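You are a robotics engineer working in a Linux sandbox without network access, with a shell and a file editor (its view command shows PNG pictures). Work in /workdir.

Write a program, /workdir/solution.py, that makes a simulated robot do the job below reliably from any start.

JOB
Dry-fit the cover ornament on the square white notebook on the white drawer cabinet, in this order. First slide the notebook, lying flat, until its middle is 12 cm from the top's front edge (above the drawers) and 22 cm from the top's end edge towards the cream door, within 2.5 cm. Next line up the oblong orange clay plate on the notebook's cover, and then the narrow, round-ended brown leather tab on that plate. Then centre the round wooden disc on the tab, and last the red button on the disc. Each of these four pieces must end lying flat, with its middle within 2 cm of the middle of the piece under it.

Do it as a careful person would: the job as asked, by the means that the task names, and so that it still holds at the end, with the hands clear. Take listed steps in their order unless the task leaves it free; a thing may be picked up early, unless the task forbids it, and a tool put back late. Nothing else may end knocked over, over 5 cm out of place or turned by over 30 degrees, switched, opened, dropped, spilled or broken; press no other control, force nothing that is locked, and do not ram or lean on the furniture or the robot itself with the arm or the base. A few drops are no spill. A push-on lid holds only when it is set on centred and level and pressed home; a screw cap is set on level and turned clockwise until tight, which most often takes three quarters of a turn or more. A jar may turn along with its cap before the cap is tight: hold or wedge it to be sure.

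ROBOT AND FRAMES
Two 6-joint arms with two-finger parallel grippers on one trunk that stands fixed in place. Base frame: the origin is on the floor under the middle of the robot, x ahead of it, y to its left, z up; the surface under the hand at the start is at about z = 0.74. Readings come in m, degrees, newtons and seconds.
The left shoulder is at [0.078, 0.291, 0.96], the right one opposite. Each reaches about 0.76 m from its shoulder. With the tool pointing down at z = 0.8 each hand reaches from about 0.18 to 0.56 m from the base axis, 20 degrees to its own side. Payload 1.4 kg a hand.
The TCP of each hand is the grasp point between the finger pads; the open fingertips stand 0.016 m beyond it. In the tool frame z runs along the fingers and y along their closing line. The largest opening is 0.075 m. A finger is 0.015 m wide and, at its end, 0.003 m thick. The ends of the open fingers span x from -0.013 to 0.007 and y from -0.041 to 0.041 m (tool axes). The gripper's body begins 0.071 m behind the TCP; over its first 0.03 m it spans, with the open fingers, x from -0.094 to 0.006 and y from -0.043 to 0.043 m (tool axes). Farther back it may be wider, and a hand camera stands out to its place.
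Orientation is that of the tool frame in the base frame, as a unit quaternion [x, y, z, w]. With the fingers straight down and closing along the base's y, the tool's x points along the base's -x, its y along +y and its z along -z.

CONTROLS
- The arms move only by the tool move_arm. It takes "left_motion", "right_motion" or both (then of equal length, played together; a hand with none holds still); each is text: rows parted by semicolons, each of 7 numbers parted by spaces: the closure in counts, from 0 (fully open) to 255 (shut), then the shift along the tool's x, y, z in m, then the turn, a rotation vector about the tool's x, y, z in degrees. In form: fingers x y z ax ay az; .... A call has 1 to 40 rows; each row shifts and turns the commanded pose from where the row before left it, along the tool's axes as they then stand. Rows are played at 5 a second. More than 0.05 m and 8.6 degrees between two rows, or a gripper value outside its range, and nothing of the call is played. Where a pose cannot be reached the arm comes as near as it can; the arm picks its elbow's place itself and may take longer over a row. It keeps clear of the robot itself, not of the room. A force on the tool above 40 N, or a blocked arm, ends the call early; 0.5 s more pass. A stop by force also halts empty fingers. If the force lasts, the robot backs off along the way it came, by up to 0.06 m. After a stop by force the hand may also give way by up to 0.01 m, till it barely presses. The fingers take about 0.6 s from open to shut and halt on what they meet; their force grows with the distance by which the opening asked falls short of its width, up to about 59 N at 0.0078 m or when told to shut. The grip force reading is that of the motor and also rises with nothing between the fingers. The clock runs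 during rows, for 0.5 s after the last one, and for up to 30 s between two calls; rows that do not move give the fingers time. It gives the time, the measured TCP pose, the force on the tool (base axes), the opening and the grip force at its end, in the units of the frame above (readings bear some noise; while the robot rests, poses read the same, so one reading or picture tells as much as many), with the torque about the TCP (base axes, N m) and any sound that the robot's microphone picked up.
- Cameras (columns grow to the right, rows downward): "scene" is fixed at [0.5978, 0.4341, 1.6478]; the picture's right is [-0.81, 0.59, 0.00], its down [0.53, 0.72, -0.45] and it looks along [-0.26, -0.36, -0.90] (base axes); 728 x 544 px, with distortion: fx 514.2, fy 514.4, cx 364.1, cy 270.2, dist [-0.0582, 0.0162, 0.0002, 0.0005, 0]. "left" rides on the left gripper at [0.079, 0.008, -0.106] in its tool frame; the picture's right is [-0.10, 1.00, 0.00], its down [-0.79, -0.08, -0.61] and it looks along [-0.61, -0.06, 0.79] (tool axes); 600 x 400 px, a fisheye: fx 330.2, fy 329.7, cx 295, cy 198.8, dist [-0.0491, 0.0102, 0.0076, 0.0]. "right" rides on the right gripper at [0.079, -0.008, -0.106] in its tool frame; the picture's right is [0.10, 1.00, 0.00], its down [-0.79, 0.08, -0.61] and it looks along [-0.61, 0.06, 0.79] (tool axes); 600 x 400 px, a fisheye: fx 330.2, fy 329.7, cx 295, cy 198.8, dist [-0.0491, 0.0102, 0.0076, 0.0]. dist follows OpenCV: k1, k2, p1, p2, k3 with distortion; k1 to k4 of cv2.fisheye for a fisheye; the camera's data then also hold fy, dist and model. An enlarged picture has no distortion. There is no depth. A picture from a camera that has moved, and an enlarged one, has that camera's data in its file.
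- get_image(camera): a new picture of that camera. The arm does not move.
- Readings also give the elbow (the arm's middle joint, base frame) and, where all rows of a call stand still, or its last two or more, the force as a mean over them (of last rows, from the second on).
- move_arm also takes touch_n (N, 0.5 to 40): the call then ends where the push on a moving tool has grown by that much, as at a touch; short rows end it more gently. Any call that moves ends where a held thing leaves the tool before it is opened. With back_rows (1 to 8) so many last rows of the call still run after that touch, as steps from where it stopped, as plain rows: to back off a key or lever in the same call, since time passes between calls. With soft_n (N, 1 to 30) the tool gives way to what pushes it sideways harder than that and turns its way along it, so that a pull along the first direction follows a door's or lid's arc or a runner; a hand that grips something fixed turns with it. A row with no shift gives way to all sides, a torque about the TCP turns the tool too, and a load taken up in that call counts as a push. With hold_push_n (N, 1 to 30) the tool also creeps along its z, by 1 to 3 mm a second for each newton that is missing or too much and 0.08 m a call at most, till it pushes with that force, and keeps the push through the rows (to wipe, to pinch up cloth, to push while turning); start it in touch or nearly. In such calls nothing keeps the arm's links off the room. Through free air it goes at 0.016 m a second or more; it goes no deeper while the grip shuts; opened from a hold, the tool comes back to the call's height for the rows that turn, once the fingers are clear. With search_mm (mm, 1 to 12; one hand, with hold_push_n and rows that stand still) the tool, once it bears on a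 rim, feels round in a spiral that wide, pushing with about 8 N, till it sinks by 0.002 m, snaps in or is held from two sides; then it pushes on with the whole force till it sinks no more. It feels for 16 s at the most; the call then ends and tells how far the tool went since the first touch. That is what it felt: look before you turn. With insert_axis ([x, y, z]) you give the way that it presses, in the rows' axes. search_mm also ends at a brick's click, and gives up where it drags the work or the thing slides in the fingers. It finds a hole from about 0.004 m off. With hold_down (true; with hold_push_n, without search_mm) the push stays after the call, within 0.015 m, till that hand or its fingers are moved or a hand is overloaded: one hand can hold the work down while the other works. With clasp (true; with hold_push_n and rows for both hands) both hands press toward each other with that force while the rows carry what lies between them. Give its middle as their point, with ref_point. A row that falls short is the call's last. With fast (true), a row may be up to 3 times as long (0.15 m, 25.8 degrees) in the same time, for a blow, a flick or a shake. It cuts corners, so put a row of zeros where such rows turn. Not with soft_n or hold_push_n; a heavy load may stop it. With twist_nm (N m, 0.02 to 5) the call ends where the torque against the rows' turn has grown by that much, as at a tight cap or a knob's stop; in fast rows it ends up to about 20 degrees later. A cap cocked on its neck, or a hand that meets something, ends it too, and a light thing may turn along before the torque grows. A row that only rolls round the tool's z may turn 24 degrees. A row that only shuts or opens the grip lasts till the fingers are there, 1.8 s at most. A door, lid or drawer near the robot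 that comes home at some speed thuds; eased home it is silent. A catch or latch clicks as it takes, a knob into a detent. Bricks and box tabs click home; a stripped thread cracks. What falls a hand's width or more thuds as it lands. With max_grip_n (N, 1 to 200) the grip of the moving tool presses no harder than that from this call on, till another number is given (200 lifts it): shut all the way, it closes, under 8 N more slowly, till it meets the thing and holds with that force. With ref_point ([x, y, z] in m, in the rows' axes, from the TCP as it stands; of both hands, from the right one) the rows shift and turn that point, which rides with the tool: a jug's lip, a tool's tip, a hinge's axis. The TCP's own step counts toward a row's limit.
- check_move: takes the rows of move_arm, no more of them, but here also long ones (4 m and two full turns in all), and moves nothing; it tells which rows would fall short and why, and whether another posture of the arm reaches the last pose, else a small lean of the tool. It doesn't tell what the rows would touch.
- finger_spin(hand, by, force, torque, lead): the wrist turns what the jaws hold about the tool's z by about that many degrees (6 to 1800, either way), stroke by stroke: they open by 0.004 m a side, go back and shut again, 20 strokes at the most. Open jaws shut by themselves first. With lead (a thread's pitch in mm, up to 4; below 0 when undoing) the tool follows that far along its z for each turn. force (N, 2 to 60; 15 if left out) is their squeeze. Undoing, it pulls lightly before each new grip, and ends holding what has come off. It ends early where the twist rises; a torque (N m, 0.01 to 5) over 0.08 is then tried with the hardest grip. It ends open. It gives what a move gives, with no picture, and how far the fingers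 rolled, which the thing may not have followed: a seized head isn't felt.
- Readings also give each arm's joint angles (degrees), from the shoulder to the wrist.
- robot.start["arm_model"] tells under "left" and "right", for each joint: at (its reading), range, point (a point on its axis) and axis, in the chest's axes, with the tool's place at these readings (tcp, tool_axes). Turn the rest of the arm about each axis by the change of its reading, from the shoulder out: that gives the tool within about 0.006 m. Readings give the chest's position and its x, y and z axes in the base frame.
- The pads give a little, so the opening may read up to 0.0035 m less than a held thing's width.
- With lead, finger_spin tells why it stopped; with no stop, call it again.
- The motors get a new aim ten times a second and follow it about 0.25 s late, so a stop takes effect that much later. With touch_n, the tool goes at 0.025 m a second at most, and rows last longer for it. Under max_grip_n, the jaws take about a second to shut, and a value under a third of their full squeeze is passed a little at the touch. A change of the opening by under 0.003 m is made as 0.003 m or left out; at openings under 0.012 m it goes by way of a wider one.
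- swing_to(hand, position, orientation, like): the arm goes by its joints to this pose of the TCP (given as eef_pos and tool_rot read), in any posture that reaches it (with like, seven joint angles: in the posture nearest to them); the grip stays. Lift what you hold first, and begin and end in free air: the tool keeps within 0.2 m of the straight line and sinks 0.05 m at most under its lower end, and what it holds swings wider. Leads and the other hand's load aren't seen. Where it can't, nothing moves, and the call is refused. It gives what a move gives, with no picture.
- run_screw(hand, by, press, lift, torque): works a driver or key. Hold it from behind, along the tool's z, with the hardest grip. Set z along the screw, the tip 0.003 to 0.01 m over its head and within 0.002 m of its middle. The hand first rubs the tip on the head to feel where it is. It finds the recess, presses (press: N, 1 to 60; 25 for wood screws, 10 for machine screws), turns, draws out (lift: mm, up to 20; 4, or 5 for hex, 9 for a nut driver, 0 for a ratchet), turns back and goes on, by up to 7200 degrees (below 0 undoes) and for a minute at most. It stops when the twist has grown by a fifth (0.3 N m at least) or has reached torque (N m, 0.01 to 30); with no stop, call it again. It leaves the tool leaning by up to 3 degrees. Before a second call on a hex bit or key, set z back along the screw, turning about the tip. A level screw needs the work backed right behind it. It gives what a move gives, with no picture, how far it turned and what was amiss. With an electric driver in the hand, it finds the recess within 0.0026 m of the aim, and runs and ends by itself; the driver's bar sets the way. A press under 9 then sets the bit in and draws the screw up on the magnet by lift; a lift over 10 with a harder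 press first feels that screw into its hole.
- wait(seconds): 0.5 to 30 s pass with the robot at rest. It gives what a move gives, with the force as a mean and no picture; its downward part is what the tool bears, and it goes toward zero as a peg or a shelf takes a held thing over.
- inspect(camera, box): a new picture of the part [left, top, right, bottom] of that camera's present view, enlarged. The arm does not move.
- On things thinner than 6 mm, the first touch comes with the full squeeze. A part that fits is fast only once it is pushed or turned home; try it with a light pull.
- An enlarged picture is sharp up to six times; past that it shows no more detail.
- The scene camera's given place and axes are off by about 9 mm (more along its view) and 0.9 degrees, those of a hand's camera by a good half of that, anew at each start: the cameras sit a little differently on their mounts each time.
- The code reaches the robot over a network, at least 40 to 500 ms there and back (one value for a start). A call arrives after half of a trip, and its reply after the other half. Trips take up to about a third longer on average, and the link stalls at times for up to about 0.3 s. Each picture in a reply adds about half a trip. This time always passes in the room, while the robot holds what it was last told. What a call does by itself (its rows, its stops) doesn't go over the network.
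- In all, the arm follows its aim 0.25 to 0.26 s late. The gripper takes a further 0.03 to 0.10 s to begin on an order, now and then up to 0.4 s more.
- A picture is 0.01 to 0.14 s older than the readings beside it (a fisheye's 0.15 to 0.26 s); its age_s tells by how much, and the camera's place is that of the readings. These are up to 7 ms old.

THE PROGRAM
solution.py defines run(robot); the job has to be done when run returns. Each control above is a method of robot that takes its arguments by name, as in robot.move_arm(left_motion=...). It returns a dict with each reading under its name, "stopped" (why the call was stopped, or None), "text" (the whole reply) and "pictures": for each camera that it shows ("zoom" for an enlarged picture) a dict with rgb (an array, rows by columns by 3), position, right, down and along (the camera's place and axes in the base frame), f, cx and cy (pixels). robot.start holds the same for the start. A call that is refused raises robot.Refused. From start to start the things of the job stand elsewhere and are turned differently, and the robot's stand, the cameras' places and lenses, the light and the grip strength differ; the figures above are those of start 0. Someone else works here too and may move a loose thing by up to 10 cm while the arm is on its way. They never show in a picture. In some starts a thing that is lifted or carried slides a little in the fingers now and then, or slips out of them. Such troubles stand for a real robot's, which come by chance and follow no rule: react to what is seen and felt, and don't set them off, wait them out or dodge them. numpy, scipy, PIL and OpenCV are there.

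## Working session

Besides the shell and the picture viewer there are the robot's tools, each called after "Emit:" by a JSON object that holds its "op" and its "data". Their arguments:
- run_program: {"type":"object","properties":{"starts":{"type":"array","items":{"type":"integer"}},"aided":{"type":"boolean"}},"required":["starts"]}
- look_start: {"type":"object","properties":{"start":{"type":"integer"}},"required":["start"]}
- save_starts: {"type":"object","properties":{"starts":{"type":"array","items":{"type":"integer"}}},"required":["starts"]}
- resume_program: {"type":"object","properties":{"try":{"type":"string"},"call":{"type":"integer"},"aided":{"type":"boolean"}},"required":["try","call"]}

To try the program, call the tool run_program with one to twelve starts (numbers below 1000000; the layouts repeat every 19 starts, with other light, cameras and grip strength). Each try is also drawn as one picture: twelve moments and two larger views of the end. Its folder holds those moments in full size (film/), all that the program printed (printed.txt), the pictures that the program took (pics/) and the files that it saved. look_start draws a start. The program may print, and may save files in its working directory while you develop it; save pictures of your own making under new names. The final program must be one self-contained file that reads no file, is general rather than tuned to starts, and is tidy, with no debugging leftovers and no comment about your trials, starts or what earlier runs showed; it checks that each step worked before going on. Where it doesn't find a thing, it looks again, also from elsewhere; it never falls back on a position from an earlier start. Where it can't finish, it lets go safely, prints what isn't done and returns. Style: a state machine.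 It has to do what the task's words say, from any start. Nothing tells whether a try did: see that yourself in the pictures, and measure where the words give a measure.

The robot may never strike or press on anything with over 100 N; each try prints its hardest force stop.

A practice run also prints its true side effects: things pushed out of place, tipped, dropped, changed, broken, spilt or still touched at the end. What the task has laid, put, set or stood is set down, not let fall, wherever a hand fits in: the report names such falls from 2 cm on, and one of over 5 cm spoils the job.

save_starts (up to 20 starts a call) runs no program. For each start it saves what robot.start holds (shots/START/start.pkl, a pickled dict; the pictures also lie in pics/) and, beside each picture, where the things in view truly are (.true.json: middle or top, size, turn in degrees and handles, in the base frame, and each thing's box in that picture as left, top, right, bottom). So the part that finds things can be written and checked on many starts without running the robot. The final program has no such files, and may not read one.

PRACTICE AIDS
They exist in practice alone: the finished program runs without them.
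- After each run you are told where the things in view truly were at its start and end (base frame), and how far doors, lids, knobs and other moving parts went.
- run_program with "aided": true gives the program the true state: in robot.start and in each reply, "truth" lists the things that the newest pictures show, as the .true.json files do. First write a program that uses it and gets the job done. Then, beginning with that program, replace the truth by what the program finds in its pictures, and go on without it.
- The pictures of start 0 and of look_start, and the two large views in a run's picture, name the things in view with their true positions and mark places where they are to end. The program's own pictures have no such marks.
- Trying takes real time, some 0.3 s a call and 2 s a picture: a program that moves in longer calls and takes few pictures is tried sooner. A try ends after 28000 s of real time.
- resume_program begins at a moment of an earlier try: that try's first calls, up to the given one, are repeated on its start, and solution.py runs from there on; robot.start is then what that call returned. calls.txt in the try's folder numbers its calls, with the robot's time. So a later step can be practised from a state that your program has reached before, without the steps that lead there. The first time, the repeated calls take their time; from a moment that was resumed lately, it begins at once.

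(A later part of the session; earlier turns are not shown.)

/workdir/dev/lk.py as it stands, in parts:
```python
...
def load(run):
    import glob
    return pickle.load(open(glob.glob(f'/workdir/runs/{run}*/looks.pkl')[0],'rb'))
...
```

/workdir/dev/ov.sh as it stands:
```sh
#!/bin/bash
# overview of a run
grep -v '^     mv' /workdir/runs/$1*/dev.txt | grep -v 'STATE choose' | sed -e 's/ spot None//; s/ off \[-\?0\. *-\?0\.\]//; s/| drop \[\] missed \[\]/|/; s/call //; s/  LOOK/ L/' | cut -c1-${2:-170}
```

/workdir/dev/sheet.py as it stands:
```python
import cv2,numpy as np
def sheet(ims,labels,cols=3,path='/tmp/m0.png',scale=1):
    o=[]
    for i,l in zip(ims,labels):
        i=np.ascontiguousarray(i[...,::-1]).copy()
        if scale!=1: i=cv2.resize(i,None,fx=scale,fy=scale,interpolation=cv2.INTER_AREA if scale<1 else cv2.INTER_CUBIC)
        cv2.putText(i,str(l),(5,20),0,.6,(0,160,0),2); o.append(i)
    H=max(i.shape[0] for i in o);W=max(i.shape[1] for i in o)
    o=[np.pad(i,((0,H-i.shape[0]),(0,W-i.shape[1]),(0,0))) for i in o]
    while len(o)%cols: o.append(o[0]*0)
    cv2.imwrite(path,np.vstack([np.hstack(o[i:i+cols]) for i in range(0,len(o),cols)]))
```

Emit:
{"op": "run_program", "data": {"starts": [1], "aided": true}}

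```text
start 1: the program ran to its end; ended at 514 s after 281 calls; force stops 0; side effects: none; picture: runs/009_start1/film.png
truly, at the start (base frame, m): notebook middle [0.53, 0.09, 0.75], turned 180.0 degrees; side cabinet top top [0.512, -0.15, 0.74], turned -90.0 degrees; polymer clay slab middle [0.511, -0.189, 0.744], turned 180.0 degrees; stiff leather tab middle [0.398, -0.239, 0.741], turned 180.0 degrees; wooden magnet blank middle [0.545, -0.063, 0.744], turned -95.0 degrees; coat button middle [0.319, 0.154, 0.742], turned -37.0 degrees; typewriter a key middle [0.408, -0.317, 0.772], slid to -0.0 (shut 0.0, open 0.003); typewriter z key middle [0.389, -0.323, 0.766], slid to -0.0 (shut 0.0, open 0.003); typewriter q key middle [0.423, -0.317, 0.778], slid to -0.0 (shut 0.0, open 0.003); typewriter s key middle [0.403, -0.329, 0.772], slid to -0.0 (shut 0.0, open 0.003); typewriter w key middle [0.419, -0.328, 0.778], slid to -0.0 (shut 0.0, open 0.003); typewriter x key middle [0.385, -0.335, 0.766], slid to -0.0 (shut 0.0, open 0.003); typewriter d key middle [0.398, -0.341, 0.772], slid to -0.0 (shut 0.0, open 0.003); typewriter e key middle [0.414, -0.34, 0.778], slid to -0.0 (shut 0.0, open 0.003); typewriter c key middle [0.38, -0.347, 0.766], slid to -0.0 (shut 0.0, open 0.003); typewriter f key middle [0.393, -0.353, 0.772], slid to -0.0 (shut 0.0, open 0.003)
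truly, at the end (base frame, m): notebook middle [0.414, 0.007, 0.75], turned 173.0 degrees; side cabinet top top [0.512, -0.15, 0.74], turned -90.0 degrees; polymer clay slab middle [0.409, 0.002, 0.764], turned -97.0 degrees; stiff leather tab middle [0.405, 0.001, 0.769], turned -98.0 degrees; wooden magnet blank middle [0.403, 0.002, 0.774], turned 38.0 degrees; coat button middle [0.401, 0.004, 0.781], turned -49.0 degrees; typewriter space bar middle [0.363, -0.354, 0.762], slid to -0.0 (shut 0.0, open 0.003); typewriter v key middle [0.375, -0.359, 0.766], slid to -0.0 (shut 0.0, open 0.003); typewriter c key middle [0.38, -0.347, 0.766], slid to -0.0 (shut 0.0, open 0.003); typewriter b key middle [0.37, -0.371, 0.766], slid to -0.0 (shut 0.0, open 0.003); typewriter x key middle [0.385, -0.335, 0.766], slid to -0.0 (shut 0.0, open 0.003); typewriter n key middle [0.365, -0.383, 0.766], slid to -0.0 (shut 0.0, open 0.003); typewriter g key middle [0.388, -0.364, 0.772], slid to -0.0 (shut 0.0, open 0.003); typewriter f key middle [0.393, -0.353, 0.772], slid to -0.0 (shut 0.0, open 0.003); typewriter h key middle [0.384, -0.376, 0.772], slid to -0.0 (shut 0.0, open 0.003); typewriter z key middle [0.389, -0.323, 0.766], slid to -0.0 (shut 0.0, open 0.003)
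truly, parts that move: typewriter a key slides from 0 (shut) to 3 (open) mm: -0 at the start, -0 to -0 on the way, -0 at the end; typewriter z key slides from 0 (shut) to 3 (open) mm: -0 at the start, -0 to -0 on the way, -0 at the end; typewriter q key slides from 0 (shut) to 3 (open) mm: -0 at the start, -0 to -0 on the way, -0 at the end; typewriter s key slides from 0 (shut) to 3 (open) mm: -0 at the start, -0 to -0 on the way, -0 at the end; typewriter w key slides from 0 (shut) to 3 (open) mm: -0 at the start, -0 to -0 on the way, -0 at the end; typewriter x key slides from 0 (shut) to 3 (open) mm: -0 at the start, -0 to -0 on the way, -0 at the end; typewriter d key slides from 0 (shut) to 3 (open) mm: -0 at the start, -0 to -0 on the way, -0 at the end; typewriter e key slides from 0 (shut) to 3 (open) mm: -0 at the start, -0 to -0 on the way, -0 at the end
Done: the notebook is in its place, with plate, tab, disc and button stacked on it.
sur sli:not sli:not app:pla pla app:tab pla app:dis pla app:but pla fin | calls 281 looks 40
```

Emit:
{"op": "run_program", "data": {"starts": [3,4,5,6,7,8], "aided": true}}

```text
start 3: the program ran to its end; ended at 840 s after 463 calls; force stops 2, the hardest at 40 N; side effects: none; picture: runs/010_start3/film.png
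truly, at the start (base frame, m): notebook middle [0.53, 0.14, 0.75], turned 180.0 degrees; side cabinet top top [0.512, -0.1, 0.74], turned -90.0 degrees; polymer clay slab middle [0.476, -0.181, 0.744], turned 180.0 degrees; stiff leather tab middle [0.381, -0.184, 0.741], turned 180.0 degrees; wooden magnet blank middle [0.546, -0.053, 0.744], turned 137.0 degrees; coat button middle [0.337, 0.235, 0.742], turned 146.0 degrees; typewriter q key middle [0.423, -0.267, 0.778], slid to -0.0 (shut 0.0, open 0.003); typewriter a key middle [0.408, -0.267, 0.772], slid to -0.0 (shut 0.0, open 0.003); typewriter z key middle [0.389, -0.273, 0.766], slid to -0.0 (shut 0.0, open 0.003); typewriter w key middle [0.419, -0.278, 0.778], slid to -0.0 (shut 0.0, open 0.003); typewriter s key middle [0.403, -0.279, 0.772], slid to -0.0 (shut 0.0, open 0.003); typewriter e key middle [0.414, -0.29, 0.778], slid to -0.0 (shut 0.0, open 0.003); typewriter x key middle [0.385, -0.285, 0.766], slid to -0.0 (shut 0.0, open 0.003); typewriter d key middle [0.398, -0.291, 0.772], slid to -0.0 (shut 0.0, open 0.003); typewriter r key middle [0.409, -0.302, 0.778], slid to -0.0 (shut 0.0, open 0.003); typewriter c key middle [0.38, -0.297, 0.766], slid to -0.0 (shut 0.0, open 0.003)
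truly, at the end (base frame, m): notebook middle [0.426, 0.062, 0.75], turned 176.0 degrees; side cabinet top top [0.512, -0.1, 0.74], turned -90.0 degrees; polymer clay slab middle [0.42, 0.058, 0.764], turned -94.0 degrees; stiff leather tab middle [0.418, 0.061, 0.769], turned -94.0 degrees; wooden magnet blank middle [0.42, 0.066, 0.774], turned 153.0 degrees; coat button middle [0.418, 0.066, 0.781], turned 129.0 degrees; typewriter m key middle [0.361, -0.345, 0.766], slid to -0.0 (shut 0.0, open 0.003); typewriter n key middle [0.365, -0.333, 0.766], slid to -0.0 (shut 0.0, open 0.003); typewriter k key middle [0.374, -0.35, 0.772], slid to -0.0 (shut 0.0, open 0.003); typewriter space bar middle [0.363, -0.304, 0.762], slid to -0.0 (shut 0.0, open 0.003); typewriter l key middle [0.369, -0.362, 0.772], slid to -0.0 (shut 0.0, open 0.003); typewriter b key middle [0.37, -0.321, 0.766], slid to -0.0 (shut 0.0, open 0.003); typewriter j key middle [0.379, -0.338, 0.772], slid to -0.0 (shut 0.0, open 0.003); typewriter h key middle [0.384, -0.326, 0.772], slid to -0.0 (shut 0.0, open 0.003); typewriter v key middle [0.375, -0.309, 0.766], slid to -0.0 (shut 0.0, open 0.003); typewriter o key middle [0.385, -0.361, 0.778], slid to -0.0 (shut 0.0, open 0.003)
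truly, parts that move: typewriter q key slides from 0 (shut) to 3 (open) mm: -0 at the start, -0 to -0 on the way, -0 at the end; typewriter a key slides from 0 (shut) to 3 (open) mm: -0 at the start, -0 to -0 on the way, -0 at the end; typewriter z key slides from 0 (shut) to 3 (open) mm: -0 at the start, -0 to -0 on the way, -0 at the end; typewriter w key slides from 0 (shut) to 3 (open) mm: -0 at the start, -0 to -0 on the way, -0 at the end; typewriter s key slides from 0 (shut) to 3 (open) mm: -0 at the start, -0 to -0 on the way, -0 at the end; typewriter e key slides from 0 (shut) to 3 (open) mm: -0 at the start, -0 to -0 on the way, -0 at the end; typewriter x key slides from 0 (shut) to 3 (open) mm: -0 at the start, -0 to -0 on the way, -0 at the end; typewriter d key slides from 0 (shut) to 3 (open) mm: -0 at the start, -0 to -0 on the way, -0 at the end
stopped: stopped in row 9 (right hand): the held thing left the tool; the commanded pose 
stopped: stopped in row 2 (right hand): the force on the tool passed its limit at 40 N (t
Done: the notebook is in its place, with plate, tab, disc and button stacked on it.
sur sli:not sli:not sli:not sli:not app:pla app:pla pla sur app:pla pla app:tab pla app:dis pla app:but pla fin | calls 463 looks 69

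start 4: the program ran to its end; ended at 560 s after 319 calls; force stops 0; side effects: none; picture: runs/010_start4/film.png
truly, at the start (base frame, m): notebook middle [0.53, 0.14, 0.75], turned 180.0 degrees; side cabinet top top [0.512, -0.1, 0.74], turned -90.0 degrees; polymer clay slab middle [0.475, -0.174, 0.744], turned 180.0 degrees; stiff leather tab middle [0.481, -0.117, 0.741], turned 180.0 degrees; wooden magnet blank middle [0.536, -0.056, 0.744], turned -81.0 degrees; coat button middle [0.35, 0.184, 0.742], turned 4.0 degrees; typewriter a key middle [0.408, -0.267, 0.772], slid to -0.0 (shut 0.0, open 0.003); typewriter q key middle [0.423, -0.267, 0.778], slid to -0.0 (shut 0.0, open 0.003); typewriter z key middle [0.389, -0.273, 0.766], slid to -0.0 (shut 0.0, open 0.003); typewriter s key middle [0.403, -0.279, 0.772], slid to -0.0 (shut 0.0, open 0.003); typewriter w key middle [0.419, -0.278, 0.778], slid to -0.0 (shut 0.0, open 0.003); typewriter x key middle [0.385, -0.285, 0.766], slid to -0.0 (shut 0.0, open 0.003); typewriter d key middle [0.398, -0.291, 0.772], slid to -0.0 (shut 0.0, open 0.003); typewriter e key middle [0.414, -0.29, 0.778], slid to -0.0 (shut 0.0, open 0.003); typewriter c key middle [0.38, -0.297, 0.766], slid to -0.0 (shut 0.0, open 0.003); typewriter f key middle [0.393, -0.303, 0.772], slid to -0.0 (shut 0.0, open 0.003)
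truly, at the end (base frame, m): notebook middle [0.424, 0.061, 0.75], turned 172.0 degrees; side cabinet top top [0.512, -0.1, 0.74], turned -90.0 degrees; polymer clay slab middle [0.423, 0.058, 0.764], turned -98.0 degrees; stiff leather tab middle [0.421, 0.056, 0.769], turned -97.0 degrees; wooden magnet blank middle [0.423, 0.059, 0.774], turned -65.0 degrees; coat button middle [0.419, 0.062, 0.781], turned -16.0 degrees; typewriter m key middle [0.361, -0.345, 0.766], slid to -0.0 (shut 0.0, open 0.003); typewriter n key middle [0.365, -0.333, 0.766], slid to -0.0 (shut 0.0, open 0.003); typewriter k key middle [0.374, -0.35, 0.772], slid to -0.0 (shut 0.0, open 0.003); typewriter l key middle [0.369, -0.362, 0.772], slid to -0.0 (shut 0.0, open 0.003); typewriter j key middle [0.379, -0.338, 0.772], slid to -0.0 (shut 0.0, open 0.003); typewriter b key middle [0.37, -0.321, 0.766], slid to -0.0 (shut 0.0, open 0.003); typewriter o key middle [0.385, -0.361, 0.778], slid to -0.0 (shut 0.0, open 0.003); typewriter i key middle [0.39, -0.35, 0.778], slid to -0.0 (shut 0.0, open 0.003); typewriter h key middle [0.384, -0.326, 0.772], slid to -0.0 (shut 0.0, open 0.003); typewriter p key middle [0.38, -0.373, 0.778], slid to -0.0 (shut 0.0, open 0.003)
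truly, parts that move: typewriter a key slides from 0 (shut) to 3 (open) mm: -0 at the start, -0 to -0 on the way, -0 at the end; typewriter q key slides from 0 (shut) to 3 (open) mm: -0 at the start, -0 to -0 on the way, -0 at the end; typewriter z key slides from 0 (shut) to 3 (open) mm: -0 at the start, -0 to -0 on the way, -0 at the end; typewriter s key slides from 0 (shut) to 3 (open) mm: -0 at the start, -0 to -0 on the way, -0 at the end; typewriter w key slides from 0 (shut) to 3 (open) mm: -0 at the start, -0 to -0 on the way, -0 at the end; typewriter x key slides from 0 (shut) to 3 (open) mm: -0 at the start, -0 to -0 on the way, -0 at the end; typewriter d key slides from 0 (shut) to 3 (open) mm: -0 at the start, -0 to -0 on the way, -0 at the end; typewriter e key slides from 0 (shut) to 3 (open) mm: -0 at the start, -0 to -0 on the way, -0 at the end
Done: the notebook is in its place, with plate, tab, disc and button stacked on it.
sur sli:not sli:not app:pla pla app:tab pla app:dis pla app:but app:but pla fin | calls 319 looks 45

start 5: the program ran to its end; ended at 1086 s after 577 calls; force stops 0; side effects: none; picture: runs/010_start5/film.png
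truly, at the start (base frame, m): notebook middle [0.53, 0.14, 0.75], turned 180.0 degrees; side cabinet top top [0.512, -0.1, 0.74], turned -90.0 degrees; polymer clay slab middle [0.434, -0.088, 0.744], turned 180.0 degrees; stiff leather tab middle [0.352, -0.186, 0.741], turned 180.0 degrees; wooden magnet blank middle [0.584, -0.149, 0.744], turned 29.0 degrees; coat button middle [0.452, 0.264, 0.742], turned 41.0 degrees; typewriter q key middle [0.423, -0.267, 0.778], slid to -0.0 (shut 0.0, open 0.003); typewriter a key middle [0.408, -0.267, 0.772], slid to -0.0 (shut 0.0, open 0.003); typewriter z key middle [0.389, -0.273, 0.766], slid to -0.0 (shut 0.0, open 0.003); typewriter w key middle [0.419, -0.278, 0.778], slid to -0.0 (shut 0.0, open 0.003); typewriter s key middle [0.403, -0.279, 0.772], slid to -0.0 (shut 0.0, open 0.003); typewriter e key middle [0.414, -0.29, 0.778], slid to -0.0 (shut 0.0, open 0.003); typewriter x key middle [0.385, -0.285, 0.766], slid to -0.0 (shut 0.0, open 0.003); typewriter d key middle [0.398, -0.291, 0.772], slid to -0.0 (shut 0.0, open 0.003); typewriter r key middle [0.409, -0.302, 0.778], slid to -0.0 (shut 0.0, open 0.003); typewriter c key middle [0.38, -0.297, 0.766], slid to -0.0 (shut 0.0, open 0.003)
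truly, at the end (base frame, m): notebook middle [0.428, 0.068, 0.75], turned 172.0 degrees; side cabinet top top [0.512, -0.1, 0.74], turned -90.0 degrees; polymer clay slab middle [0.423, 0.068, 0.764], turned 172.0 degrees; stiff leather tab middle [0.423, 0.068, 0.769], turned 172.0 degrees; wooden magnet blank middle [0.725, -0.139, 0.744], turned 90.0 degrees; coat button middle [0.452, 0.264, 0.742], turned 41.0 degrees; note card middle [0.454, -0.341, 0.819], turned -112.0 degrees; typewriter t key middle [0.404, -0.314, 0.778], slid to -0.0 (shut 0.0, open 0.003); typewriter r key middle [0.409, -0.302, 0.778], slid to -0.0 (shut 0.0, open 0.003); typewriter y key middle [0.399, -0.326, 0.778], slid to -0.0 (shut 0.0, open 0.003); typewriter e key middle [0.414, -0.29, 0.778], slid to -0.0 (shut 0.0, open 0.003); typewriter carriage middle [0.447, -0.337, 0.794], slid to 0.0 (shut 0.0, open 0.04); typewriter u key middle [0.395, -0.338, 0.778], slid to -0.0 (shut 0.0, open 0.003); typewriter w key middle [0.419, -0.278, 0.778], slid to -0.0 (shut 0.0, open 0.003); typewriter f key middle [0.393, -0.303, 0.772], slid to -0.0 (shut 0.0, open 0.003); typewriter g key middle [0.388, -0.314, 0.772], slid to -0.0 (shut 0.0, open 0.003)
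truly, parts that move: typewriter q key slides from 0 (shut) to 3 (open) mm: -0 at the start, -0 to -0 on the way, -0 at the end; typewriter a key slides from 0 (shut) to 3 (open) mm: -0 at the start, -0 to -0 on the way, -0 at the end; typewriter z key slides from 0 (shut) to 3 (open) mm: -0 at the start, -0 to -0 on the way, -0 at the end; typewriter w key slides from 0 (shut) to 3 (open) mm: -0 at the start, -0 to -0 on the way, -0 at the end; typewriter s key slides from 0 (shut) to 3 (open) mm: -0 at the start, -0 to -0 on the way, -0 at the end; typewriter e key slides from 0 (shut) to 3 (open) mm: -0 at the start, -0 to -0 on the way, -0 at the end; typewriter x key slides from 0 (shut) to 3 (open) mm: -0 at the start, -0 to -0 on the way, -0 at the end; typewriter d key slides from 0 (shut) to 3 (open) mm: -0 at the start, -0 to -0 on the way, -0 at the end
Not done: disc, button not in place.
sur sli:not sli:not sli:not app:pla pla app:tab pla app:dis app:dis app:dis app:dis app:dis app:dis app:dis app:dis app:dis giv | calls 577 looks 69

start 6: the program ran to its end; ended at 521 s after 265 calls; force stops 0; side effects: none; picture: runs/010_start6/film.png
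truly, at the start (base frame, m): notebook middle [0.58, 0.09, 0.75], turned 180.0 degrees; side cabinet top top [0.562, -0.15, 0.74], turned -90.0 degrees; polymer clay slab middle [0.448, -0.111, 0.744], turned 180.0 degrees; stiff leather tab middle [0.498, -0.218, 0.741], turned 180.0 degrees; wooden magnet blank middle [0.597, -0.18, 0.744], turned -102.0 degrees; coat button middle [0.377, 0.142, 0.742], turned 159.0 degrees; typewriter z key middle [0.439, -0.323, 0.766], slid to -0.0 (shut 0.0, open 0.003); typewriter a key middle [0.458, -0.317, 0.772], slid to -0.0 (shut 0.0, open 0.003); typewriter q key middle [0.473, -0.317, 0.778], slid to -0.0 (shut 0.0, open 0.003); typewriter s key middle [0.453, -0.329, 0.772], slid to -0.0 (shut 0.0, open 0.003); typewriter x key middle [0.435, -0.335, 0.766], slid to -0.0 (shut 0.0, open 0.003); typewriter w key middle [0.469, -0.328, 0.778], slid to -0.0 (shut 0.0, open 0.003); typewriter d key middle [0.448, -0.341, 0.772], slid to -0.0 (shut 0.0, open 0.003); typewriter c key middle [0.43, -0.347, 0.766], slid to -0.0 (shut 0.0, open 0.003); typewriter e key middle [0.464, -0.34, 0.778], slid to -0.0 (shut 0.0, open 0.003); typewriter space bar middle [0.413, -0.354, 0.762], slid to -0.0 (shut 0.0, open 0.003)
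truly, at the end (base frame, m): notebook middle [0.484, 0.021, 0.75], turned 178.0 degrees; side cabinet top top [0.562, -0.15, 0.74], turned -90.0 degrees; polymer clay slab middle [0.448, -0.111, 0.744], turned 180.0 degrees; stiff leather tab middle [0.498, -0.218, 0.741], turned 180.0 degrees; wooden magnet blank middle [0.597, -0.18, 0.744], turned -102.0 degrees; coat button middle [0.377, 0.142, 0.742], turned 159.0 degrees; typewriter space bar middle [0.413, -0.354, 0.762], slid to -0.0 (shut 0.0, open 0.003); typewriter b key middle [0.42, -0.371, 0.766], slid to -0.0 (shut 0.0, open 0.003); typewriter n key middle [0.415, -0.383, 0.766], slid to -0.0 (shut 0.0, open 0.003); typewriter v key middle [0.425, -0.359, 0.766], slid to -0.0 (shut 0.0, open 0.003); typewriter m key middle [0.411, -0.395, 0.766], slid to -0.0 (shut 0.0, open 0.003); typewriter c key middle [0.43, -0.347, 0.766], slid to -0.0 (shut 0.0, open 0.003); typewriter x key middle [0.435, -0.335, 0.766], slid to -0.0 (shut 0.0, open 0.003); typewriter h key middle [0.434, -0.376, 0.772], slid to -0.0 (shut 0.0, open 0.003); typewriter j key middle [0.429, -0.388, 0.772], slid to -0.0 (shut 0.0, open 0.003); typewriter g key middle [0.438, -0.365, 0.772], slid to -0.0 (shut 0.0, open 0.003)
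truly, parts that move: typewriter z key slides from 0 (shut) to 3 (open) mm: -0 at the start, -0 to -0 on the way, -0 at the end; typewriter a key slides from 0 (shut) to 3 (open) mm: -0 at the start, -0 to -0 on the way, -0 at the end; typewriter q key slides from 0 (shut) to 3 (open) mm: -0 at the start, -0 to -0 on the way, -0 at the end; typewriter s key slides from 0 (shut) to 3 (open) mm: -0 at the start, -0 to -0 on the way, -0 at the end; typewriter x key slides from 0 (shut) to 3 (open) mm: -0 at the start, -0 to -0 on the way, -0 at the end; typewriter w key slides from 0 (shut) to 3 (open) mm: -0 at the start, -0 to -0 on the way, -0 at the end; typewriter d key slides from 0 (shut) to 3 (open) mm: -0 at the start, -0 to -0 on the way, -0 at the end; typewriter c key slides from 0 (shut) to 3 (open) mm: -0 at the start, -0 to -0 on the way, -0 at the end
Not done: notebook, plate, tab, disc, button not in place.
sur sli:not sli:not sli:not sli:not sli:not sli:not sli:not sli:not sli:not giv | calls 265 looks 35

start 7: the program ran to its end; ended at 457 s after 250 calls; force stops 0; side effects: none; picture: runs/010_start7/film.png
truly, at the start (base frame, m): notebook middle [0.484, 0.071, 0.75], turned 90.0 degrees; side cabinet top top [0.512, -0.15, 0.74], turned -90.0 degrees; polymer clay slab middle [0.373, -0.117, 0.744], turned 180.0 degrees; stiff leather tab middle [0.361, -0.248, 0.741], turned 180.0 degrees; wooden magnet blank middle [0.476, -0.214, 0.744], turned 62.0 degrees; coat button middle [0.343, 0.171, 0.742], turned -163.0 degrees; typewriter a key middle [0.408, -0.317, 0.772], slid to -0.0 (shut 0.0, open 0.003); typewriter z key middle [0.389, -0.323, 0.766], slid to -0.0 (shut 0.0, open 0.003); typewriter q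 key middle [0.423, -0.317, 0.778], slid to -0.0 (shut 0.0, open 0.003); typewriter s key middle [0.403, -0.329, 0.772], slid to -0.0 (shut 0.0, open 0.003); typewriter w key middle [0.419, -0.328, 0.778], slid to -0.0 (shut 0.0, open 0.003); typewriter x key middle [0.385, -0.335, 0.766], slid to -0.0 (shut 0.0, open 0.003); typewriter d key middle [0.398, -0.341, 0.772], slid to -0.0 (shut 0.0, open 0.003); typewriter e key middle [0.414, -0.34, 0.778], slid to -0.0 (shut 0.0, open 0.003); typewriter c key middle [0.38, -0.347, 0.766], slid to -0.0 (shut 0.0, open 0.003); typewriter space bar middle [0.363, -0.354, 0.762], slid to -0.0 (shut 0.0, open 0.003)
truly, at the end (base frame, m): notebook middle [0.422, 0.017, 0.75], turned 87.0 degrees; side cabinet top top [0.512, -0.15, 0.74], turned -90.0 degrees; polymer clay slab middle [0.415, 0.015, 0.764], turned 177.0 degrees; stiff leather tab middle [0.413, 0.013, 0.769], turned 177.0 degrees; wooden magnet blank middle [0.414, 0.015, 0.774], turned 88.0 degrees; coat button middle [0.411, 0.017, 0.781], turned -173.0 degrees; typewriter space bar middle [0.363, -0.354, 0.762], slid to -0.0 (shut 0.0, open 0.003); typewriter c key middle [0.38, -0.347, 0.766], slid to -0.0 (shut 0.0, open 0.003); typewriter v key middle [0.375, -0.359, 0.766], slid to -0.0 (shut 0.0, open 0.003); typewriter x key middle [0.385, -0.335, 0.766], slid to -0.0 (shut 0.0, open 0.003); typewriter b key middle [0.37, -0.371, 0.766], slid to -0.0 (shut 0.0, open 0.003); typewriter z key middle [0.389, -0.323, 0.766], slid to -0.0 (shut 0.0, open 0.003); typewriter f key middle [0.393, -0.353, 0.772], slid to -0.0 (shut 0.0, open 0.003); typewriter g key middle [0.388, -0.364, 0.772], slid to -0.0 (shut 0.0, open 0.003); typewriter n key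 middle [0.365, -0.383, 0.766], slid to -0.0 (shut 0.0, open 0.003); typewriter d key middle [0.398, -0.341, 0.772], slid to -0.0 (shut 0.0, open 0.003)
truly, parts that move: typewriter a key slides from 0 (shut) to 3 (open) mm: -0 at the start, -0 to -0 on the way, -0 at the end; typewriter z key slides from 0 (shut) to 3 (open) mm: -0 at the start, -0 to -0 on the way, -0 at the end; typewriter q key slides from 0 (shut) to 3 (open) mm: -0 at the start, -0 to -0 on the way, -0 at the end; typewriter s key slides from 0 (shut) to 3 (open) mm: -0 at the start, -0 to -0 on the way, -0 at the end; typewriter w key slides from 0 (shut) to 3 (open) mm: -0 at the start, -0 to -0 on the way, -0 at the end; typewriter x key slides from 0 (shut) to 3 (open) mm: -0 at the start, -0 to -0 on the way, -0 at the end; typewriter d key slides from 0 (shut) to 3 (open) mm: -0 at the start, -0 to -0 on the way, -0 at the end; typewriter e key slides from 0 (shut) to 3 (open) mm: -0 at the start, -0 to -0 on the way, -0 at the end
Done: the notebook is in its place, with plate, tab, disc and button stacked on it.
sur sli:not sli:not app:pla pla app:tab pla app:dis pla app:but pla fin | calls 250 looks 35

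start 8: the program ran to its end; ended at 1295 s after 590 calls; force stops 0; side effects: none; picture: runs/010_start8/film.png
truly, at the start (base frame, m): notebook middle [0.53, 0.09, 0.75], turned 180.0 degrees; side cabinet top top [0.512, -0.15, 0.74], turned -90.0 degrees; polymer clay slab middle [0.403, -0.151, 0.744], turned 180.0 degrees; stiff leather tab middle [0.448, -0.209, 0.741], turned 180.0 degrees; wooden magnet blank middle [0.556, -0.04, 0.744], turned 159.0 degrees; coat button middle [0.406, 0.212, 0.742], turned 71.0 degrees; typewriter q key middle [0.423, -0.317, 0.778], slid to -0.0 (shut 0.0, open 0.003); typewriter a key middle [0.408, -0.317, 0.772], slid to -0.0 (shut 0.0, open 0.003); typewriter z key middle [0.389, -0.323, 0.766], slid to -0.0 (shut 0.0, open 0.003); typewriter w key middle [0.419, -0.328, 0.778], slid to -0.0 (shut 0.0, open 0.003); typewriter s key middle [0.403, -0.329, 0.772], slid to -0.0 (shut 0.0, open 0.003); typewriter x key middle [0.385, -0.335, 0.766], slid to -0.0 (shut 0.0, open 0.003); typewriter e key middle [0.414, -0.34, 0.778], slid to -0.0 (shut 0.0, open 0.003); typewriter d key middle [0.398, -0.341, 0.772], slid to -0.0 (shut 0.0, open 0.003); typewriter r key middle [0.409, -0.352, 0.778], slid to -0.0 (shut 0.0, open 0.003); typewriter c key middle [0.38, -0.347, 0.766], slid to -0.0 (shut 0.0, open 0.003)
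truly, at the end (base frame, m): notebook middle [0.421, 0.016, 0.75], turned 175.0 degrees; side cabinet top top [0.512, -0.15, 0.74], turned -90.0 degrees; polymer clay slab middle [0.419, 0.009, 0.764], turned -96.0 degrees; stiff leather tab middle [0.412, 0.002, 0.769], turned -92.0 degrees; wooden magnet blank middle [0.415, 0.003, 0.774], turned 171.0 degrees; coat button middle [0.412, 0.005, 0.781], turned 91.0 degrees; typewriter space bar middle [0.363, -0.354, 0.762], slid to -0.0 (shut 0.0, open 0.003); typewriter c key middle [0.38, -0.347, 0.766], slid to -0.0 (shut 0.0, open 0.003); typewriter x key middle [0.385, -0.335, 0.766], slid to -0.0 (shut 0.0, open 0.003); typewriter v key middle [0.375, -0.359, 0.766], slid to -0.0 (shut 0.0, open 0.003); typewriter z key middle [0.389, -0.323, 0.766], slid to -0.0 (shut 0.0, open 0.003); typewriter b key middle [0.37, -0.371, 0.766], slid to -0.0 (shut 0.0, open 0.003); typewriter f key middle [0.393, -0.353, 0.772], slid to -0.0 (shut 0.0, open 0.003); typewriter d key middle [0.398, -0.341, 0.772], slid to -0.0 (shut 0.0, open 0.003); typewriter g key middle [0.388, -0.364, 0.772], slid to -0.0 (shut 0.0, open 0.003); typewriter s key middle [0.403, -0.329, 0.772], slid to -0.0 (shut 0.0, open 0.003)
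truly, parts that move: typewriter q key slides from 0 (shut) to 3 (open) mm: -0 at the start, -0 to -0 on the way, -0 at the end; typewriter a key slides from 0 (shut) to 3 (open) mm: -0 at the start, -0 to -0 on the way, -0 at the end; typewriter z key slides from 0 (shut) to 3 (open) mm: -0 at the start, -0 to -0 on the way, -0 at the end; typewriter w key slides from 0 (shut) to 3 (open) mm: -0 at the start, -0 to -0 on the way, -0 at the end; typewriter s key slides from 0 (shut) to 3 (open) mm: -0 at the start, -0 to -0 on the way, -0 at the end; typewriter x key slides from 0 (shut) to 3 (open) mm: -0 at the start, -0 to -0 on the way, -0 at the end; typewriter e key slides from 0 (shut) to 3 (open) mm: -0 at the start, -0 to -0 on the way, -0 at the end; typewriter d key slides from 0 (shut) to 3 (open) mm: -0 at the start, -0 to -0 on the way, -0 at the end
Done: the notebook is in its place, with plate, tab, disc and button stacked on it.
sur sli:not sli:not sli:not app:pla pla app:tab pla app:dis pla app:dis pla sur sur sur app:dis pla sur app:dis pla app:but pla fin | calls 590 looks 100
```

```bash
cd /workdir/dev; ./ov.sh 010_start3 150 | sed -n 22,62p
```

```text
 L 16 74 left 0.3s not90[-2,7,1d] pla52[2,5,1d] tab50[2,5,1d] cor20[-1,5,1d] | off [-4.9  4.4 -1.7] [-3.8 -1.2 -0.1] 
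STATE slide notebook spot [415.2  66.4] left tilt 0 yaw -30->-30 gap 75
STATE check notebook spot [415.2  66.4] left tilt 0 yaw -30->-30 gap 75
 L 17 94 left 0.3s not75[-5,5,0d] pla39[-1,4,1d] dis60[-3,6] but36[-7,5] cor40[-4,4,0d] | off [-7.9 -0.9  2.5] [-3.8 -1.3  0.1] 
 L 18 97 left 0.3s not91[-5,5,0d] dis58[-3,7] cor27[-4,4,1d] | off [-7.  -0.1  0.1] [-3.4 -1.2  0.1] 
STATE inspect notebook spot [412.4  65. ] left tilt 0 yaw -30->-30 gap 75
 L 19 101 left 0.3s not84[-5,5,0d] tab54[-1,4,1d] dis59[-4,7] cor18[-4,4,1d] | off [-6.7  1.1 -0. ] [-3.6 -0.9  0.2] 
STATE slide notebook spot [412.5  65. ] left tilt 0 yaw -30->-30 gap 75
STATE check notebook spot [412.5  65. ] left tilt 0 yaw -30->-30 gap 75
 L 20 117 left 0.3s not80[-6,5,1d] pla39[-4,4,1d] dis60[-6,6] but36[-9,4] cor41[-7,3,1d] | off [-9.8 -0.2  2.5] [-3.7 -1.4  0.1] 
 L 21 120 left 0.3s not91[-7,5,1d] dis59[-6,6] cor27[-7,3,1d] | off [-8.7 -2.   0.3] [-3.4 -1.3  0.1] 
STATE inspect notebook spot [410.1  64. ] left tilt 0 yaw -30->-30 gap 75
 L 22 124 left 0.3s not85[-7,5,1d] tab54[-4,4,1d] dis60[-7,6] cor20[-7,3,1d] | off [-9.3 -0.7  0.3] [-3.5 -0.9  0.2] 
STATE slide notebook spot [410.1  64.1] left tilt 0 yaw -30->-30 gap 75
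STATE check notebook spot [410.1  64.1] left tilt 0 yaw -30->-30 gap 75
 L 23 140 left 0.3s not73[-8,5,0d] pla38[-6,4,1d] dis60[-7,6] but36[-10,4] cor40[-8,3,1d] | off [-11.5  -0.8   2.1] [-3.6 -1.5  0. ] 
 L 24 143 left 0.3s not93[-8,5,0d] dis59[-7,6] cor26[-8,3,1d] | off [-10.5  -2.8   0.1] [-3.4 -1.5  0.1] 
STATE inspect plate right tilt 10 yaw 1->86 gap 64
 L 25 148 right 0.3s not70[-8,5,0d] pla70[-5,4,1d] tab26[-5,4,1d] dis30[-7,6] | off [-6.9 -2.6 -3.5] [-3.7  4.8  1.9] 
STATE approach plate right tilt 10 yaw 1->86 gap 64
 L 26 155 right 0.3s pla70[-5,4,1d] dis42[-8,5] | off [-7.5 -1.4 -2.4] [-3.9  5.3  2. ] 
STATE grasp plate right tilt 10 yaw 1->86 gap 64
STATE carry plate right tilt 10 yaw 1->86 gap 64
   STOPPED stopped in row 9 (right hand): the held thing left the tool; the commanded pose is now the measured one
STATE check plate right tilt 10 yaw 1->86 gap 64
 L 27 168 right 0.6s not67[-9,5,0d] pla70[-5,3,-0d] tab36[-6,4,0d] dis25[-8,5] | off [-8.  -3.2 -2.8] [-3.8  4.9  1.7] 
STATE inspect plate right tilt 10 yaw -1->86 gap 64
 L 28 171 right 0.2s not62[-9,4,0d] pla70[-5,4,-0d] tab35[-6,4,0d] dis28[-8,5] | off [-7.9 -2.8 -2.9] [-4.   4.8  1.7] 
STATE approach plate right tilt 10 yaw -1->86 gap 64
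 L 29 176 right 0.2s pla70[-5,3,-0d] dis43[-9,5] | off [-7.8 -1.8 -2. ] [-4.   5.3  1.9] 
STATE grasp plate right tilt 10 yaw -1->86 gap 64
STATE carry plate right tilt 10 yaw -1->86 gap 64
 L 30 188 right 0.2s  | off [-7.8 -1.8 -2. ] [-4.   5.3  1.9] hold [1.3 0.  0.5] 0
   STOPPED stopped in row 2 (right hand): the force on the tool passed its limit at 40 N (the readings are from after the stop); the commanded pose is
 L 31 193 right 0.2s dis26[-9,6] | off [ 1.6 -9.8 -0.7] [-7.3  5.4  0.6] hold [1.3 0.  0.5] 0
 L 32 196 right 0.2s dis22[-9,6] cor28[-8,2,1d] | off [  1.1 -14.6  -6.9] [-6.5  3.7  2.3] hold [1.3 0.  0.5] 0
STATE carry plate spot [ 462.5 -180.5] right tilt 10 yaw -1->-1 gap 64
 L 33 200 right 0.2s  | off [  1.1 -14.6  -6.9] [-6.5  3.7  2.3] hold [1.3 0.  0.5] 0
 L 34 204 right 0.2s dis44[-9,5] | off [ 0.9 -5.3 -4. ] [-4.3  5.9  5.6] hold [1.3 0.  0.5] 0
 L 35 209 right 0.2s tab16[-5,4,1d] dis59[-10,5] | off [-3.9 -3.7 -6.5] [-2.7  6.1  2.7] hold [1.3 0.  0.5] 0
 L 36 213 right 0.2s dis60[-10,5] | off [-3.5 -3.2 -6.4] [-2.7  6.3  2.6] hold [1.3 0.  0.5] 0
```

```bash
cd /workdir/dev; awk '/LOOK 26 /,/LOOK 27 /' ../runs/010_start3/dev.txt | cut -c1-150;  awk '/LOOK 29 /,/LOOK 32 /' ../runs/010_start3/dev.txt | cut -c1-150; python lk.py 010_start3:26,29,30,31,32,35 cols=3 s=0.8; python - <<'E'
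from lk import *
L=load('010_start3')
for i in range(26,40): print(i,{n:(v[:3]*1000).round().tolist()+[v[4]] for n,v in L[i]['truth'].items() if n in('plate','notebook')})
E
```

```text
  LOOK 26 call 155 right 0.3s pla70[-5,4,1d] dis42[-8,5] | drop [] missed [] off [-7.5 -1.4 -2.4] [-3.9  5.3  2. ] 
STATE grasp plate spot None right tilt 10 yaw 1->86 gap 64 off [-0.  0.]
     mv 156 r nudge<lower<grasp tip [ 470.4 -176.2  753.7] lag [1.8 1.9 5.3] [ 0.1 -0.5  0.1] gap 63.0 F [-0.9, -0.8, 2.2]
     mv 157 r nudge<lower<grasp tip [ 471.9 -175.8  749.6] lag [2.8 2.8 6.5] [ 0.2 -0.9  0.1] gap 63.0 F [0.8, 0.1, 0.4]
     mv 158 r nudge<lower<grasp tip [ 470.  -177.1  745.3] lag [1.6 2.4 5.9] [ 0.1 -0.6  0.1] gap 63.0 F [-0.9, 0.3, 2.2]
     mv 159 r nudge<lower<grasp tip [ 470.4 -176.7  744.2] lag [1.9 2.7 7.8] [ 0.2 -0.8  0.2] gap 63.0 F [-1.2, -0.1, 3.1]
     mv 160 r nudge<lower<grasp tip [ 470.5 -177.1  743.8] lag [ 2.   2.3 10.4] [ 0.2 -0.8  0.1] gap 63.0 F [-2.3, -0.8, 4.3]
     mv 161 r nudge<lower<grasp tip [ 470.5 -177.2  743.7] lag [ 2.   2.2 13.3] [ 0.2 -0.8  0.1] gap 63.0 F [-0.8, 0.7, 5.6]
     mv 162 r set_gap<grasp tip [ 471.  -178.2  743.4] lag [ 2.5  1.3 13. ] [ 0.  -0.9  0.1] gap 49.5 F [0.4, 0.8, 5.3]
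STATE carry plate spot None right tilt 10 yaw 1->86 gap 64 off [-0.  0.]
   STOPPED stopped in row 9 (right hand): the held thing left the tool; the commanded pose is now the measured one
     mv 163 r nudge<rise<carry tip [ 462.6 -180.3  776.9] lag [-5.4 -0.7 -2.1] [-0.2  1.   0.3] gap 20.1 F [-1.0, -0.1, -0.2]
     mv 164 r nudge<rise<lost_hold tip [ 459.5 -181.3  802.7] lag [-8.2 -1.6 -9.2] [-0.6  2.   0.3] gap 0.0 F [-0.6, 0.3, -1.0]
STATE check plate spot None right tilt 10 yaw 1->86 gap 64 off [-0.  0.]
     mv 165 r set_gap<overlook<check tip [ 459.9 -180.8  804.1] lag [-7.8 -1.1 -7.8] [-0.6  1.9  0.3] gap 74.4 F [1.5, 0.2, -1.1]
     mv 166 r go<travel<overlook tip [ 411.9 -183.2  832.5] lag [-4.6 -1.8 -4.1] [-0.3  1.9  0.4] gap 74.4 F [3.2, -0.1, -0.2]
  LOOK 27 call 168 right 0.6s not67[-9,5,0d] pla70[-5,3,-0d] tab36[-6,4,0d] dis25[-8,5] | drop [] missed [] off [-8.  -3.2 -2.8] [-3.8  4.9  1.7] 
  LOOK 29 call 176 right 0.2s pla70[-5,3,-0d] dis43[-9,5] | drop [] missed [] off [-7.8 -1.8 -2. ] [-4.   5.3  1.9] 
STATE grasp plate spot None right tilt 10 yaw -1->86 gap 64 off [0. 0.]
     mv 177 r nudge<lower<grasp tip [ 465.3 -179.3  760.9] lag [-4.9  0.1  2.9] [-0.3  0.7  0. ] gap 65.7 F [-2.4, -0.4, 1.6]
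     mv 178 r nudge<lower<grasp tip [ 465.  -179.3  754.3] lag [-3.7  0.8  4.3] [-0.1  0.4  0. ] gap 65.7 F [-0.9, 0.6, 2.2]
     mv 179 r nudge<lower<grasp tip [ 464.1 -180.   749.1] lag [-3.1  0.9  4.6] [-0.1  0.4  0. ] gap 65.7 F [-0.6, 1.0, 2.3]
     mv 180 r nudge<lower<grasp tip [ 463.5 -180.5  745.9] lag [-2.8  0.7  4.8] [-0.1  0.4  0. ] gap 65.7 F [0.4, 0.5, 1.9]
     mv 181 r nudge<lower<grasp tip [ 463.1 -180.3  744.7] lag [-3.2  0.9  6.6] [-0.1  0.5  0. ] gap 65.7 F [-0.4, 0.3, 3.7]
     mv 182 r nudge<lower<grasp tip [ 463.  -180.2  744.4] lag [-3.3  1.   9.3] [-0.1  0.5  0. ] gap 65.7 F [-3.7, 0.4, 5.2]
     mv 183 r set_gap<grasp tip [ 463.7 -182.3  744.1] lag [-2.6 -1.   9. ] [-0.6  0.4  0.1] gap 49.5 F [0.3, -0.2, 4.8]
STATE carry plate spot None right tilt 10 yaw -1->86 gap 64 off [0. 0.]
     mv 184 r nudge<rise<carry tip [ 455.8 -183.8  772.9] lag [-10.   -2.4 -11. ] [-0.8  2.1  0.1] gap 49.5 F [0.4, 0.1, -3.1]
     mv 185 r go<carry tip [506.2  82.3 834.2] lag [24.2 14.3 54.2] [ 5.9 -7.3 -0.6] gap 49.5 F [-28.5, -26.7, 5.7]
  LOOK 30 call 188 right 0.2s  | drop [] missed [] off [-7.8 -1.8 -2. ] [-4.   5.3  1.9] hold [1.3 0.  0.5] 0
   STOPPED stopped in row 2 (right hand): the force on the tool passed its limit at 40 N (the readings are from after the stop); the commanded pose is
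     mv 189 r nudge<rise<carrying_poses tip [478.4  54.5 766.5] lag [-25.7 -25.7 -27.5] [-7.3  7.9 -0.2] gap 49.5 F [10.2, 8.3, -2.7]
     mv 190 r go<carry tip [397.6  45.9 784.7] lag [-17.7 -20.   -3.6] [-5.5  6.2 -0.2] gap 49.5 F [5.8, 5.5, 0.3]
  LOOK 31 call 193 right 0.2s dis26[-9,6] | drop [] missed [] off [ 1.6 -9.8 -0.7] [-7.3  5.4  0.6] hold [1.3 0.  0.5] 0
     mv 194 r go<carry tip [396.2  42.5 795.8] lag [-18.8 -23.2  -9.5] [-6.9  6.8 -0.7] gap 49.5 F [4.3, 2.9, -2.2]
  LOOK 32 call 196 right 0.2s dis22[-9,6] cor28[-8,2,1d] | drop [] missed [] off [  1.1 -14.6  -6.9] [-6.5  3.7  2.3] hold [1.3 0.  0.5] 0
26 {'notebook': [426.0, 62.0, 740.0, np.float64(0.0)], 'plate': [476.0, -181.0, 740.0, np.float64(0.0)]}
27 {'notebook': [426.0, 62.0, 740.0, np.float64(0.0)], 'plate': [468.0, -184.0, 740.0, np.float64(0.0)]}
28 {'notebook': [426.0, 62.0, 740.0, np.float64(0.0)], 'plate': [468.0, -184.0, 740.0, np.float64(0.0)]}
29 {'notebook': [426.0, 62.0, 740.0, np.float64(0.0)], 'plate': [468.0, -184.0, 740.0, np.float64(0.0)]}
30 {'notebook': [426.0, 62.0, 740.0, np.float64(0.0)], 'plate': [485.0, 30.0, 764.0, np.float64(4.0)]}
31 {'notebook': [426.0, 62.0, 740.0, np.float64(0.0)], 'plate': [412.0, 23.0, 773.0, np.float64(7.0)]}
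32 {'notebook': [426.0, 62.0, 740.0, np.float64(0.0)], 'plate': [404.0, 30.0, 784.0, np.float64(5.0)]}
33 {'notebook': [426.0, 62.0, 740.0, np.float64(0.0)], 'plate': [467.0, -100.0, 787.0, np.float64(3.0)]}
34 {'notebook': [426.0, 62.0, 740.0, np.float64(0.0)], 'plate': [457.0, -166.0, 785.0, np.float64(4.0)]}
35 {'notebook': [426.0, 62.0, 740.0, np.float64(0.0)], 'plate': [460.0, -184.0, 750.0, np.float64(3.0)]}
36 {'notebook': [426.0, 62.0, 740.0, np.float64(0.0)], 'plate': [466.0, -185.0, 750.0, np.float64(3.0)]}
37 {'notebook': [426.0, 62.0, 740.0, np.float64(0.0)], 'plate': [460.0, -186.0, 740.0, np.float64(0.0)]}
38 {'notebook': [426.0, 62.0, 740.0, np.float64(0.0)], 'plate': [460.0, -186.0, 740.0, np.float64(0.0)]}
39 {'notebook': [426.0, 62.0, 740.0, np.float64(0.0)], 'plate': [460.0, -186.0, 740.0, np.float64(0.0)]}
```

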